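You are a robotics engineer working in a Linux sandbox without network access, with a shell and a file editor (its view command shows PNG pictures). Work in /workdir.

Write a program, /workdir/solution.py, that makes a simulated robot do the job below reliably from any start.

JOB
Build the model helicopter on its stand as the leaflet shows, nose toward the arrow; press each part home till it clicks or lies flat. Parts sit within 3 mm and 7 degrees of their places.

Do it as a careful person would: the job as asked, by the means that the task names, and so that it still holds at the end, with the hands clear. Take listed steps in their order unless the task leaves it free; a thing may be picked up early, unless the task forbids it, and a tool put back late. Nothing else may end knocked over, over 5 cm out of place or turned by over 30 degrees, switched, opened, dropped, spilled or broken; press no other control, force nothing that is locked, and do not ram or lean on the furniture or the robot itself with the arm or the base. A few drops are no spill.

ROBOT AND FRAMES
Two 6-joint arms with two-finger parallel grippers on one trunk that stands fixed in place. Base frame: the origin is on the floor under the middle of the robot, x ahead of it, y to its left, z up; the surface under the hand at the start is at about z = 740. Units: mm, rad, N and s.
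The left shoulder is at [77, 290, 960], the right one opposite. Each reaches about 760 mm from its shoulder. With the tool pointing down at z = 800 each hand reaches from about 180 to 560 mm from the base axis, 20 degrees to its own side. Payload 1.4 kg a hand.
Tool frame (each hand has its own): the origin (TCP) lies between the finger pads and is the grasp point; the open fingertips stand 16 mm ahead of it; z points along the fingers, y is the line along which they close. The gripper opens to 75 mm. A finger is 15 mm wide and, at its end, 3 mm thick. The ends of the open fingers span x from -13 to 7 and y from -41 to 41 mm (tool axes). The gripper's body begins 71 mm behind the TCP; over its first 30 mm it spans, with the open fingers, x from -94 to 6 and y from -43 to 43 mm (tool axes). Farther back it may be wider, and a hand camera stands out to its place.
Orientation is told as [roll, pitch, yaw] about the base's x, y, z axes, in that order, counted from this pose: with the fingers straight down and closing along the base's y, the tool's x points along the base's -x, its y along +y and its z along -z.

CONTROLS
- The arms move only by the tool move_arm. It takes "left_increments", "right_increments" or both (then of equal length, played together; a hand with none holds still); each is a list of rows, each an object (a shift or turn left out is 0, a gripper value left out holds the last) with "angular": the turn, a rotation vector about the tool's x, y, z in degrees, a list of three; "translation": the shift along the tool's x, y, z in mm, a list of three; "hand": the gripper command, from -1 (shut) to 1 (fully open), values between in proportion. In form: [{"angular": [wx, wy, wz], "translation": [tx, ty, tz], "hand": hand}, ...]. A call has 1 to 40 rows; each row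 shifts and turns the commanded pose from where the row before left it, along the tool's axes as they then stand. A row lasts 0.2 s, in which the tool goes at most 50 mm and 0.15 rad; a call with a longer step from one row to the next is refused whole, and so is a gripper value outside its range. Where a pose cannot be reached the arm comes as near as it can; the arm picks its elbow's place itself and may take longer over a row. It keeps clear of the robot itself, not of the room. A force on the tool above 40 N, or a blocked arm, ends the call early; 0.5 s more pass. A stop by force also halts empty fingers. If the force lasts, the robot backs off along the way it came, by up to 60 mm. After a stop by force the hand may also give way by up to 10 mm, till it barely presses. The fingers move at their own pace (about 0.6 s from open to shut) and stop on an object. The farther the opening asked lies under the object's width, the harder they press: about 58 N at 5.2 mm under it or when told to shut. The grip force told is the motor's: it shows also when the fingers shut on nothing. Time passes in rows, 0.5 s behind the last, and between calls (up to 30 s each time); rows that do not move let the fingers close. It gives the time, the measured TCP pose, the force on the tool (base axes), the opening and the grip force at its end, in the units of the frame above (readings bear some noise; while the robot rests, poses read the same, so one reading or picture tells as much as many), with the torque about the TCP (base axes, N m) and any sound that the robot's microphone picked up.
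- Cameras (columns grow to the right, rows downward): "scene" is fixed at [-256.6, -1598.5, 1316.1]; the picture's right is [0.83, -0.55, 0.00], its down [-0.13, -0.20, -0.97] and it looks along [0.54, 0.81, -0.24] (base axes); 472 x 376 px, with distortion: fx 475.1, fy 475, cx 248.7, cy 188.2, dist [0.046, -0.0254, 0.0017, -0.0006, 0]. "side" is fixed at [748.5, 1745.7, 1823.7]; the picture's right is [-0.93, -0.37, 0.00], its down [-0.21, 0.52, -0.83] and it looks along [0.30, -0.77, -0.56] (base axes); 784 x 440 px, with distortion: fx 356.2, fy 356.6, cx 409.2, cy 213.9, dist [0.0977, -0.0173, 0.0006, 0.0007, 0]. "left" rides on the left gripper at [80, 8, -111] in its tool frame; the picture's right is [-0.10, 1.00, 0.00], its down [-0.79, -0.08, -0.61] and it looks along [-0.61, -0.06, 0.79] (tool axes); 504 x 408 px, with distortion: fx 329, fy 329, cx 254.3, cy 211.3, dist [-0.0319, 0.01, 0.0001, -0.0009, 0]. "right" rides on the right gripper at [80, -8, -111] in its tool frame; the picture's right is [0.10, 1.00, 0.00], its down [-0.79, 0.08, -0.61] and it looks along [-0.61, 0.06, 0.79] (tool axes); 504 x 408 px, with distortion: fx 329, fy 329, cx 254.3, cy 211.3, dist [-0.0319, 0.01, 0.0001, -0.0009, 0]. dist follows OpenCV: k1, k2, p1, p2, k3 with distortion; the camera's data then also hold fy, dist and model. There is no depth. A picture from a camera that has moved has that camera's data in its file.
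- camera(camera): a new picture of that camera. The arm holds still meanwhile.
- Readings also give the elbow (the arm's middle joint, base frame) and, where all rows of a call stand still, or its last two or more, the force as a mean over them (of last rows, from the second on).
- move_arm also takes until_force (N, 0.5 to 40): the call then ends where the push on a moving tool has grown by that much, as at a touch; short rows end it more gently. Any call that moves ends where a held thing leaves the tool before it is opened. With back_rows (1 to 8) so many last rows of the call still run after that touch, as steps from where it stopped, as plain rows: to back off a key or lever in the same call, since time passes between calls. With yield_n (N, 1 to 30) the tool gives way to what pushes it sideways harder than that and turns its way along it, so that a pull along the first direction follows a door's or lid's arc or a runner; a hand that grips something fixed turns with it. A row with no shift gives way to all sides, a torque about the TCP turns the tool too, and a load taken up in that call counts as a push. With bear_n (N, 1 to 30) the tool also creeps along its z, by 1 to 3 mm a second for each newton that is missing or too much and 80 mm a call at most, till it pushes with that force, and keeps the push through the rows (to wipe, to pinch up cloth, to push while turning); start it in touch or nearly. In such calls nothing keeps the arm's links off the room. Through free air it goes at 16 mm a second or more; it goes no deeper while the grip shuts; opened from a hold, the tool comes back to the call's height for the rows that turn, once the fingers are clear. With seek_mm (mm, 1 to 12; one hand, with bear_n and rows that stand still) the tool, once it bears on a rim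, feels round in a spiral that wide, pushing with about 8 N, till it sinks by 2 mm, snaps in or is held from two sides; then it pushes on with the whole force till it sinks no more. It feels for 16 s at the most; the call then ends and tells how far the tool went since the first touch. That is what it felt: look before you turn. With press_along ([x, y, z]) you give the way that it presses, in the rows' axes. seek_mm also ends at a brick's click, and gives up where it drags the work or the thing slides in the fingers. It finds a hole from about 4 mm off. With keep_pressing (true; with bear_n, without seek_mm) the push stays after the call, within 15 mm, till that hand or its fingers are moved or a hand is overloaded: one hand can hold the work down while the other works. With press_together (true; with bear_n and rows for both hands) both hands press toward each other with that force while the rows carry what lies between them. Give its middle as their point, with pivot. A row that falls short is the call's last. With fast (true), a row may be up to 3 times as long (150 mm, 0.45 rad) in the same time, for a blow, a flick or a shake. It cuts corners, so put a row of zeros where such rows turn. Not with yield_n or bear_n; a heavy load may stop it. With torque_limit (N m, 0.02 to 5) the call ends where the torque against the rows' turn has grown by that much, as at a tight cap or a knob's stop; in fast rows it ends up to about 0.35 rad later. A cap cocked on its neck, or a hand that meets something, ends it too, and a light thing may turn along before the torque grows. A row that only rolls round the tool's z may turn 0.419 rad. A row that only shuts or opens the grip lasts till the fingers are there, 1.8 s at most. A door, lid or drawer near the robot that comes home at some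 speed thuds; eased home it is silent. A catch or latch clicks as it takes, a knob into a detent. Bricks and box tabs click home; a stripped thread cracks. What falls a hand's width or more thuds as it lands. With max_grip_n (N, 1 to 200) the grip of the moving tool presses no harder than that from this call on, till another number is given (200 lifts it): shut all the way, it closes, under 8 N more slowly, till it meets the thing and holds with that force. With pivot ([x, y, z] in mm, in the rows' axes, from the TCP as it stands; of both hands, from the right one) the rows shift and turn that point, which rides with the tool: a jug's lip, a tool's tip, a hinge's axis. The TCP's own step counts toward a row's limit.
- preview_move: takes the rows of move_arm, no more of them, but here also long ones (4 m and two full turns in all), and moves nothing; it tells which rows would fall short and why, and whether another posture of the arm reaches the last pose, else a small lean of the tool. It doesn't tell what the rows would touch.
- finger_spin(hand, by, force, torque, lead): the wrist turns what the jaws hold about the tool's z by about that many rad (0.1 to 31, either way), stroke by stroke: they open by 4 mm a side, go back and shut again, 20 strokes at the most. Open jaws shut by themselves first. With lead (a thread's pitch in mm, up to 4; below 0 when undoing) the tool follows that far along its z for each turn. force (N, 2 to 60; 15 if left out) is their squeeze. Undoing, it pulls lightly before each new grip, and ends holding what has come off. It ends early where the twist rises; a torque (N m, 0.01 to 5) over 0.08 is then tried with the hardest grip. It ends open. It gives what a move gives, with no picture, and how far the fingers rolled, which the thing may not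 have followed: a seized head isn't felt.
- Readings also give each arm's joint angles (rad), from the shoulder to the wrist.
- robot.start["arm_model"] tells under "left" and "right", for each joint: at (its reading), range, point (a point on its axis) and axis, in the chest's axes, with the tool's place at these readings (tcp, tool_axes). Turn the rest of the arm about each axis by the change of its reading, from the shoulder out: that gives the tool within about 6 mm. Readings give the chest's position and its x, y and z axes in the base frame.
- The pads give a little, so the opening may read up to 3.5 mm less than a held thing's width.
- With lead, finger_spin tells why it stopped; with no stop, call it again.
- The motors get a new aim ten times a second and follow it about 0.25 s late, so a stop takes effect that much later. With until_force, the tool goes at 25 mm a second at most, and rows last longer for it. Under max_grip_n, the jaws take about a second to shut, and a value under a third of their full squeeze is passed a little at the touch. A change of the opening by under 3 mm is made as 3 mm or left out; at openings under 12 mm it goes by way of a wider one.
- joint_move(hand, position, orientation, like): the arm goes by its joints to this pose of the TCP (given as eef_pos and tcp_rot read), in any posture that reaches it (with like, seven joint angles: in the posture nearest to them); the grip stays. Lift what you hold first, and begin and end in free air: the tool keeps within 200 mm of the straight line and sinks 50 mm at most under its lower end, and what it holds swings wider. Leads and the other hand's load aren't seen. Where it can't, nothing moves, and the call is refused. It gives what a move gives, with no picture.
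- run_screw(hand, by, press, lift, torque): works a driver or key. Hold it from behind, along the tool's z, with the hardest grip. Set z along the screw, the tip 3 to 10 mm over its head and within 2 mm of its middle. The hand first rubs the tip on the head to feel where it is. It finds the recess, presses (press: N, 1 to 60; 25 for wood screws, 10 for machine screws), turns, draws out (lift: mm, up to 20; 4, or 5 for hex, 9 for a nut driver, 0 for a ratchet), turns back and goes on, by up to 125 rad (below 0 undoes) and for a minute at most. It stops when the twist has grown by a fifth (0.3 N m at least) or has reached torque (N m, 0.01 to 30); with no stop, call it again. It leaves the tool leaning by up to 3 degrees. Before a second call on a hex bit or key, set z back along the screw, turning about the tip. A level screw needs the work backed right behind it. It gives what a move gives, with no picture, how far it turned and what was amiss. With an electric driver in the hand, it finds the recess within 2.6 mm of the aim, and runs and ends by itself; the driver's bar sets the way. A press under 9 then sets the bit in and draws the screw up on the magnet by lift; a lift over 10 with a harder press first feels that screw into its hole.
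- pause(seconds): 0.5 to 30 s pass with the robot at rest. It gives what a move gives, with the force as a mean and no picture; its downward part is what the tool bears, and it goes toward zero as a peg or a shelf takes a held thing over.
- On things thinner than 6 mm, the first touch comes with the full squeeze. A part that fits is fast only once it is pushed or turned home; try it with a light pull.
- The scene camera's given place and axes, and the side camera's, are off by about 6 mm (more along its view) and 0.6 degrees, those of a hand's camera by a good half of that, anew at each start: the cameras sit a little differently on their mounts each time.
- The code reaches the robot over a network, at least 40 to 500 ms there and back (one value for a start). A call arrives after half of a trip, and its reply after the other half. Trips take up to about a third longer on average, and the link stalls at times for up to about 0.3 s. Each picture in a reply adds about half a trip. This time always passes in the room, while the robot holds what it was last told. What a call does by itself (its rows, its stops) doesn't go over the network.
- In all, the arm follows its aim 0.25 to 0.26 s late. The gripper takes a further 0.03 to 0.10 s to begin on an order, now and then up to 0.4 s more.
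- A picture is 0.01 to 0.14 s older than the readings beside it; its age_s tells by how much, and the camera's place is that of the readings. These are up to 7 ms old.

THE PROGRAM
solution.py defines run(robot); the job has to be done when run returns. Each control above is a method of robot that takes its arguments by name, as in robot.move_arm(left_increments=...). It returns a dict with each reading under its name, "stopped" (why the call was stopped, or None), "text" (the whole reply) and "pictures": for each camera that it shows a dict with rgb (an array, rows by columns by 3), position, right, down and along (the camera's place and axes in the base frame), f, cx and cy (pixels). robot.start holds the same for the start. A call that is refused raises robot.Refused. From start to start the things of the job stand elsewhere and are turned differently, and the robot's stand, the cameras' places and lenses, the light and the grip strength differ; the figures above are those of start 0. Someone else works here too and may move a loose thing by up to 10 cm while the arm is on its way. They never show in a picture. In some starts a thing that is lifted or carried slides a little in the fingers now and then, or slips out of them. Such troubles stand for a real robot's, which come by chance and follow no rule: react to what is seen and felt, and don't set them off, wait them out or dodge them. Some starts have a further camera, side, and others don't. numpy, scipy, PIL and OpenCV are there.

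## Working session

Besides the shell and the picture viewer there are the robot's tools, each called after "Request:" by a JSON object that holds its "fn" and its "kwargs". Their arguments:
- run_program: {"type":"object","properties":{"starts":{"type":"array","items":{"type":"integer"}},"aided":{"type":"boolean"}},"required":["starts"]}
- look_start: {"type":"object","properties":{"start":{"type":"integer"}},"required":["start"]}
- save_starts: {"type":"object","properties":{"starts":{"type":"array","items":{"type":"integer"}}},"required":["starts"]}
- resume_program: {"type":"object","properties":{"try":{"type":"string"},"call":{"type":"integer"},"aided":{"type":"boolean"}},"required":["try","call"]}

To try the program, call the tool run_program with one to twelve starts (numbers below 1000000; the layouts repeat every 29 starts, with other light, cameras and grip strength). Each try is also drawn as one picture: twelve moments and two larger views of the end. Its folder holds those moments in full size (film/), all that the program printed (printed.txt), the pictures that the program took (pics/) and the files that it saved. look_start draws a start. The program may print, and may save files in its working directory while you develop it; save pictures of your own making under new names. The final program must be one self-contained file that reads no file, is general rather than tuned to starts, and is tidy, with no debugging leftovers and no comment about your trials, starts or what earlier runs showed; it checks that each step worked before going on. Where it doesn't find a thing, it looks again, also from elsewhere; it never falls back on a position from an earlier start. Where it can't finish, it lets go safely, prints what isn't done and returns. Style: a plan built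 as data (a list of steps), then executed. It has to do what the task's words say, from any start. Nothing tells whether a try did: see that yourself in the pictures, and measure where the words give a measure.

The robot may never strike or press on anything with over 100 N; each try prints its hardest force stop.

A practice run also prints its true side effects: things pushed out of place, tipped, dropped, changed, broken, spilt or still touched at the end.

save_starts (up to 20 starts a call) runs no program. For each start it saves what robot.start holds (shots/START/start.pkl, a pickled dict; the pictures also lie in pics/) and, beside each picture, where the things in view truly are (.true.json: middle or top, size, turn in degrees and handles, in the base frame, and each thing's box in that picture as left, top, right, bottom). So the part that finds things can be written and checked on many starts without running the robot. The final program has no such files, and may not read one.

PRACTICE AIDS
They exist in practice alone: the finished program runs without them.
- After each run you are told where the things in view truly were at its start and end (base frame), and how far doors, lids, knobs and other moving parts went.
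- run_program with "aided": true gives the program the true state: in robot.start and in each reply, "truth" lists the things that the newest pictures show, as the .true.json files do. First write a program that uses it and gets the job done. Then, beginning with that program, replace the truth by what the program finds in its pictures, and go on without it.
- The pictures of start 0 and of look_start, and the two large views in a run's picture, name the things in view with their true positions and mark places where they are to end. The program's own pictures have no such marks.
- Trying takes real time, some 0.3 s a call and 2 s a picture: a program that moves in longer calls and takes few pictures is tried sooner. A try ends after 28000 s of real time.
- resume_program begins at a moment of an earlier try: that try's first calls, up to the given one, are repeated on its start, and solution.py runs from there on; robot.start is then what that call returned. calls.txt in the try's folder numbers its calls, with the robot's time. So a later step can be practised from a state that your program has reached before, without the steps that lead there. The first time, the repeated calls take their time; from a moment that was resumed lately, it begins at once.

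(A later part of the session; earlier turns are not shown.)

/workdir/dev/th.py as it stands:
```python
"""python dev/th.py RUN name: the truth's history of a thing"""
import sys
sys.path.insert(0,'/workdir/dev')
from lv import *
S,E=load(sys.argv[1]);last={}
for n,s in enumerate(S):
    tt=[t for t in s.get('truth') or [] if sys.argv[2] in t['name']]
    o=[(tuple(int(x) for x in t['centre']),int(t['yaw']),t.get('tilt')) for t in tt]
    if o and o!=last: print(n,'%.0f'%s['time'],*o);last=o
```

```bash
cd /workdir && python dev/sm.py 025_start14 canopy | cut -c1-420 | head -20; python dev/th.py 025_start14 'flight battery' | tail -8; python dev/sm.py 025 | grep canopy | cut -c1-250; grep -h -B6 DROPPED runs/02[2-5]*/log.txt | grep -v "held q\|model\|CHECK" | cut -c1-170 | head -50
```

```text
##### 025_start14
721/375 canopy r-14w46 r-14w46: q0.7
744/387 canopy r-14w46: |13 s5 L2 s2 {> right hand out of reach, approached as far as the arm can: row 3 (row 3: the arm would m} {> right hand out of reach, approached as far as the arm can: row 1 (row 1: the arm would m} P32 h0.6
793/418 canopy r-14w46: |12 s6 L1 s2 {> right hand out of reach, approached as far as the arm can: row 2 (row 2: the arm would m} {> right hand out of reach, approached as far as the arm can: row 1 (row 1: the arm would m} P32 h0.8
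842/452 canopy r-14w46: |11 s1 {> right hand out of reach, approached as far as the arm can: row 2 (row 2: the arm would m} {> right hand out of reach, approached as far as the arm can: row 1 (row 1: the arm would m} P32 h1.0
886/484 canopy r-13w46 r+14w46 r+14w46:
915/501 canopy r+14w46 r+14w46: q0.76
937/512 canopy r+14w45: {stand moved} |11 s3 SNAP P18 h0.6 R[-0.6 -0.8 -0.1 0.2 -0.2 0.5] q 0.81 0.82
980/538 tail boom r-54/t-54w5 r+36/t35w5 l+14w15 l+14w15: q0.69
1005/551 tail boom r+35/t34w4 l+14w15 l+14w15:
1028/566 tail boom l+14w15 l+14w15: {route cost 4.67} q0.74
1058/579 tail boom l+15w15: |8 L1 s1 SNAP P18 h-0.2 R[0.4 0.6 0 -1.9 0.4 2.1] q 0.81 0.83
1095/600 swashplate r+10w24 r+10w24: {route cost 3.02} q0.91
1126/613 swashplate r+9w23: |60 s1 P8 h0.9 R[0.8 -0.9 0 -0.1 0.1 -0.3] q 0.71 0.89
1184/655 lower rotor r+40w17 r+40w17 r+10w17 r+10w17: q0.83
1211/670 lower rotor r+39w16 r+10w17 r+10w17:
1241/687 lower rotor r+10w17 r+10w17: q0.8
1259/698 lower rotor r+9w17: SLID(0.69 0.82 165 [-1.1 -2.2 0.5 0.3 -0.3 0.4]) |58 L2 s2 P8 h2.6 R[0.4 0.3 -0.3 -1.7 0.3 2.2] q 0.77 0.80
1313/736 spacer r+10w14 r+10w14: q0.53
1337/748 spacer r+9w13: |36 s1 P8 h0.7 R[0.6 -0.6 0 -0.6 0.2 0.1] q 0.74 0.81 {find upper rotor 0.22 0.26 0.25 0.16 0.19 0.08 0.06 0.14 0.14 0.10 0.18 0.19 0.11 0.07 [65}
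0 12 ((512, 164, 749), -40, 0)
51 544 ((513, 164, 749), -40, 0)
52 554 ((300, 28, 844), -7, 0)
53 556 ((319, 30, 811), -4, 0)
54 593 ((322, 33, 797), -4, 0)
71 797 ((321, 32, 800), -3, 14)
73 846 ((312, -78, 749), -3, 0)
614/316 canopy l+14w46 l+14w46: q0.77
643/328 canopy l+15w46: |10 s2 SNAP P18 h0.4 R[0.3 -0.6 0.3 0.4 -0.2 0.4] q 0.69 0.83
1354/593 canopy l+0w46 l+0w46: q0.48 {> stopped in row 5 (left hand): the held thing left the tool} {DROPPED} {find canopy 0.70 0.11 0.09 0.10 0.10 0.10 0.17 0.07 0.12 0.12 0.08 0.07 0.07 0.05 [457.6 3}
1407/604 canopy l+0w46 l+0w46: q0.47
1436/628 canopy l+0w46: |13 s2 SNAP P18 h0.6 R[0.5 -1.1 -0.3 1.4 0.9 1] q 0.51 0.60
721/375 canopy r-14w46 r-14w46: q0.7
744/387 canopy r-14w46: |13 s5 L2 s2 {> right hand out of reach, approached as far as the arm can: row 3 (row 3: the arm would m} {> right hand out of reach, approached as far as the arm can: row 1 (row 1: the arm would m} P32 h0.6
793/418 canopy r-14w46: |12 s6 L1 s2 {> right hand out of reach, approached as far as the arm can: row 2 (row 2: the arm would m} {> right hand out of reach, approached as far as the arm can: row 1 (row 1: the arm would m} P32 h0.8
842/452 canopy r-14w46: |11 s1 {> right hand out of reach, approached as far as the arm can: row 2 (row 2: the arm would m} {> right hand out of reach, approached as far as the arm can: row 1 (row 1: the arm would m} P32 h1.0
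886/484 canopy r-13w46 r+14w46 r+14w46:
915/501 canopy r+14w46 r+14w46: q0.76
937/512 canopy r+14w45: {stand moved} |11 s3 SNAP P18 h0.6 R[-0.6 -0.8 -0.1 0.2 -0.2 0.5] q 0.81 0.82
828/422 canopy l+10w46 l+10w46: q0.68
847/435 canopy l+10w46: |10 s3 SNAP P18 h1.5 R[-0.1 0 -0.1 0.2 0.1 0.2] q 0.58 0.67
910/636 canopy l+14w46 l+14w46: q0.74
939/649 canopy l+14w46: |12 s3 SNAP P18 h1.1 R[-0.5 -0.6 0.8 0.3 -0.3 0.6] q 0.72 0.81
790/437 canopy l-10w46 l-10w46: q0.64
807/449 canopy l-9w45: |12 s1 SNAP P18 h0.4 R[1.2 -0.5 2.1 1.5 -0.4 1.9] q 0.69 0.75
  622 == main shaft r+60w12
  636    locate frame [ 0.1 -0.1  0.1 -0.1 -0.1 -0.1] q 0.73 287
  646 land [-0.  -1.2 -0.2] [ 4.   4.1 15.9] h 15.98 F [0.5 0.5 0.4]
  653    > stopped in row 4 (right hand): the held thing left the tool
  653 DROPPED
--
 1354 == canopy l+0w46 l+0w46
 1374 down [ 0.8  0.2 -0.9] None [-1.   0.1  0.4]
 1376 shut [ 0.7 -0.7 -0.8] width 45.9 46.4 [-0.7  0.2  0.9]
 1376 grip [-0.2 -0.2 -0.4 -0.4 -0.3 -0.6] q 0.48 269 [np.float64(0.48), np.float64(0.47)]
 1378    > stopped in row 5 (left hand): the held thing left the tool
 1378 DROPPED
--
  760 moving
  761 moving
  762 grip [-0.1  0.1  0.1  0.2 -0.2 -1. ] q 0.69 80 [np.float64(0.69), np.float64(0.7)]
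  764 == main shaft r-65w5
  766    > stopped in row 5 (right hand): the held thing left the tool
  766 DROPPED
--
  622 down [-0.1 -0.2 -1. ] None [-3.1 -0.9  0.1]
  623 shut [-1.2  0.3 -2. ] width 23.1 23 [-0.   0.1  0.9]
  623 grip [-0.1  0.2  0.5  0.2 -0.1 -1.9] q 0.88 70 [np.float64(0.88), np.float64(0.9)]
  625 == battery l+14w23
  628    > stopped in row 11 (left hand): the held thing left the tool
  628 DROPPED
```

```bash
cd /workdir && python dev/sm.py 025_start8 motor | cut -c1-420 | head -8; python dev/th.py 025_start8 'motor' | tail -8; cat dev/th.py; grep -n "" runs/025_start8/log.txt | tail -32 | cut -c1-200; sed -n 205,232p runs/025_start8/calls.txt | cut -c1-150
```

```text
##### 025_start8
403/164 motor r+40w18 r-50w18: q0.64
435/176 motor r-49w17: {stand moved} |11 L1 s2 SNAP P13 h2.0 R[0 0.1 0 0.2 0.2 -0.7] q 0.66 0.85
478/198 motor r+45w18 r+45w18 l+45w18 l-45w18: {missed [0.6 -0.4 2.6] 0.0 [1.8 0.4 -0.1]} {not there} {find None None} {find motor 0.50 0.19 0.20 0.48 0.48 0.10 0.10 0.03 0.05 0.08 0.03 0.06 [682.6 -34.3 749.1]}
540/215 motor: {TROUBLE no way was found to bring the motor to its place}
540/228 motor: {TROUBLE no way was found to bring the motor to its place}
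540/228 motor: {TROUBLE no way was found to bring the motor to its place}
0 13 ((651, -85, 749), 68, 90) ((546, -376, 749), 127, 90)
40 433 ((651, -85, 749), 68, 90) ((546, -377, 750), -137, 90)
41 444 ((651, -85, 749), 68, 90) ((482, -6, 858), 146, 1)
42 446 ((651, -85, 749), 68, 90) ((477, 22, 826), 149, 1)
43 478 ((651, -85, 749), 68, 90) ((474, 19, 806), 148, 0)
45 506 ((696, -10, 750), -24, 90) ((474, 19, 806), 148, 0)
"""python dev/th.py RUN name: the truth's history of a thing"""
import sys
sys.path.insert(0,'/workdir/dev')
from lv import *
S,E=load(sys.argv[1]);last={}
for n,s in enumerate(S):
    tt=[t for t in s.get('truth') or [] if sys.argv[2] in t['name']]
    o=[(tuple(int(x) for x in t['centre']),int(t['yaw']),t.get('tilt')) for t in tt]
    if o and o!=last: print(n,'%.0f'%s['time'],*o);last=o
81:  446    model [-0.2 -0.   0.8  3.8  1.1 -0.4] q 0.65 1262
82:  446 stand moved
83:  446    locate frame [-0.1  0.1  0.1  0.   0.  -0.1] q 0.72 781
84:  457 land [-0.4  0.5 -0.2] [ 0.4  0.5 10. ] h 10.56 F [-1.8 -2.2  2.4]
85:  459 leg [-0.3 -0.4  0. ] [-1.6 -0.   2.5] h 2.89 F [0.8 2.6 1.6] [-1.6 -1.9] drag 0.8 push 2.1
86:  461 low [ 0.   1.  -0.1] [-0.3 -0.   2.5] h 3.26 F [-2.5 -1.2  3. ]
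87:  464 low [ 0.   0.8 -0. ] [-1.3  1.  -0.2] h 1.51 F [-0.6  1.5  6.9]
88:  464 slide [ 0.   0.8 -0. ] [-1.3  1.  -0.2] h 1.51 F [-0.6  1.5  6.9]
89:  468 press 8 [ 0.3  0.9 -0.2] [-1.5  0.9 -0.7] h 1.12 F [-0.6 -0.8  7.4]
90:  471    > heard: snap
91:  471 press 13 [ 0.5  0.4 -0.2] [-2.3  1.  -4.3] h -1.01 F [-0.5 -0.9 13.1]
92:  474 relaxed [ 0.3  2.  -0.8] [ 0.2 -0.2  1.5] h 2.05 F [-2.5 -3.2  2.2]
93:  478    model [-0.1  0.1 -0.2  0.2  0.5 -0.2] q 0.66 1447
94:  478    locate motor [ 0.   0.1  0.   0.2  0.2 -0.7] q 0.85 69
95:  478 RESULT motor [ 0.   0.1  0.   0.2  0.2 -0.7] q 0.66 0.85
96:  478 CHECK 198
97:  478 == motor r+45w18 r+45w18 l+45w18 l-45w18
98:  505 down [-0.1  0.4 -0.9] None [-3.9 -0.7  0.6]
99:  506 shut [ 0.9 -0.5  2.7] width 0.0 18 [ 1.8  0.4 -0.1]
100:  506 missed [ 0.6 -0.4  2.6] 0.0 [ 1.8  0.4 -0.1]
101:  511 not there
102:  511 find None  None
103:  511 CHECK 215
104:  540 find motor 0.50 0.19 0.20 0.48 0.48 0.10 0.10 0.03 0.05 0.08 0.03 0.06 [682.6 -34.3 749.1]
105:  540 == motor 
106:  540 TROUBLE no way was found to bring the motor to its place
107:  540 CHECK 228
108:  540 == motor 
109:  540 TROUBLE no way was found to bring the motor to its place
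110:  540 CHECK 228
111:  540 == motor 
112:  540 TROUBLE no way was found to bring the motor to its place
205 498.8 s move_arm
206 500.4 s move_arm
207 502.1 s move_arm
208 503.4 s move_arm
209 504.7 s move_arm
210 506.3 s move_arm
211 506.5 s camera
212 507.8 s move_arm
213 509.5 s move_arm
214 510.8 s move_arm
215 511.1 s camera
216 518.0 s move_arm
217 519.4 s move_arm
218 519.6 s camera
219 523.9 s move_arm
220 524.1 s camera
221 527.2 s move_arm
222 527.4 s camera
223 532.4 s move_arm
224 532.6 s camera
225 535.6 s move_arm
226 535.9 s camera
227 539.8 s move_arm
228 540.0 s camera
229 554.2 s move_arm
```

```bash
cd /workdir && cp -r src old/src_025 && cat dev/ed.py && cat dev/plantest.py && cat dev/ck.py
```

```text
def sub(f,a,b,n=1):
    s=open('/workdir/src/'+f).read();assert s.count(a)>=1,(f,a);assert n!=1 or s.count(a)==1,(f,a,s.count(a));open('/workdir/src/'+f,'w').write(s.replace(a,b))
def between(f,a,b,new):
    """replaces from the start of a up to the start of b (b=None: the end)"""
    s=open('/workdir/src/'+f).read();assert s.count(a)==1,(f,a,s.count(a));i=s.index(a);j=s.index(b,i+1) if b else len(s);open('/workdir/src/'+f,'w').write(s[:i]+new+s[j:])
import sys,json,glob,time
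sys.path.insert(0,'/workdir/src')
from k_job import *
np.set_printoptions(precision=1,suppress=True,linewidth=220)
K={'building stand':STAND,'flight battery':BATTERY,'swashplate':SWASHPLATE,'lower rotor':LOWER_ROTOR,'upper rotor':UPPER_ROTOR,'rotor spacer':SPACER,'landing gear':GEAR,'helicopter frame':FRAME,'main shaft':SHAFT,'tail boom':TAIL,'shaft block':BLOCK,'motor':MOTOR,'receiver':RECEIVER,'canopy':CANOPY,'flybar':FLYBAR}
def truth_pose(t,alt=0):
    k=K[t['name']];rest=k.rests[0][0]
    if k is TAIL and t['tilt']: rest=k.rests[1+alt][0]
    if k is SHAFT and not t['tilt']: rest=lifted(IN_BLOCK,TABLE)
    if k is MOTOR and not t['tilt']: rest=k.rests[1][0]
    T=placed(0,0,t['yaw']*DEG,rest);T[:2,3]+=np.array(t['centre'][:2])-move(T,k.shape.middle)[:2];return k,T
def layout(s):
    th={}
    for f in glob.glob(f'/workdir/shots/{s}/pics/*.true.json'):
        for t in json.load(open(f))['things']: th[t['name'],tuple(t['centre'])]=t
    w=World();w.things=[Thing(*truth_pose(t,s%2)) for t in th.values() if t['name'] in K]
    w.set_stand([t for t in w.things if t.kind is STAND][0]);return w
def lean(T): return '%+d'%(np.degrees(np.arccos(-T[2,2]))*(-1 if T[2,0]>0 else 1))+('/t%d'%np.degrees(np.arcsin(T[2,1])) if abs(T[2,1])>.05 else '')
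def desc(p): return ' '.join('SW:'+a.side[0]+lean(a.tool)+'@%d'%norm((a.end-a.tool)[:3,3]) if isinstance(a,Swing) else a.side[0]+lean(a.tool)+('s%d'%(a.skew/DEG) if a.skew else '')+('b' if not a.fits else '') for a in p)
def do(w,part,moves):
    w.things.remove(part);T=moves[0].after if isinstance(moves[0],Swing) else moves[1].station.T
    w.things.append(Thing(part.kind,T))
if __name__=='__main__':
  for s in (map(int,sys.argv[1:]) if sys.argv[1:] else range(29)):
    w=layout(s);out=[];t0=time.time();b=Builder.__new__(Builder);b.world=w;b.early_moves_left={st:4 for st in PLAN}
    for i,st in enumerate(PLAN):
        while (e:=b.early_moves()):
            out.append('[%d:%s %.0f %s]'%(i,e[1].kind.name[:5],e[1].later,desc(e[2])));do(w,*e[1:])
        c=w.loose(st.kind)
        if c:
            (cost,p),part=min(((Planner(w,st,x).solve(),x) for x in c),key=lambda a:a[0][0])
            if cost>(12 if st.kind not in(MOTOR,SHAFT,TAIL) else 16): out.append('%s %.0f(%s)'%(st.kind.name[:5],cost,desc(p)))
            w.things.remove(part)
        else: out.append(st.kind.name[:5]+'?')
        w.build(st)
    print(s,'%ds'%(time.time()-t0),'; '.join(out),flush=True)
"""helpers to open checkpoints offline"""
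import sys,glob
sys.path.insert(0,'/workdir/src');sys.path.insert(0,'/workdir/dev')
from z_dev import *
import z_dev
def checks(run): return pickle.load(open(glob.glob('/workdir/runs/%s*/log.pkl'%run)[0],'rb'))
def at(run,call):
    c=[c for c in checks(run)[2] if c[0]==call][-1];return restore(c[3],None)[0]
def pic(s,held=None): return Picture(s['data'],s['side'],s['opening'],s['table'],held)
```

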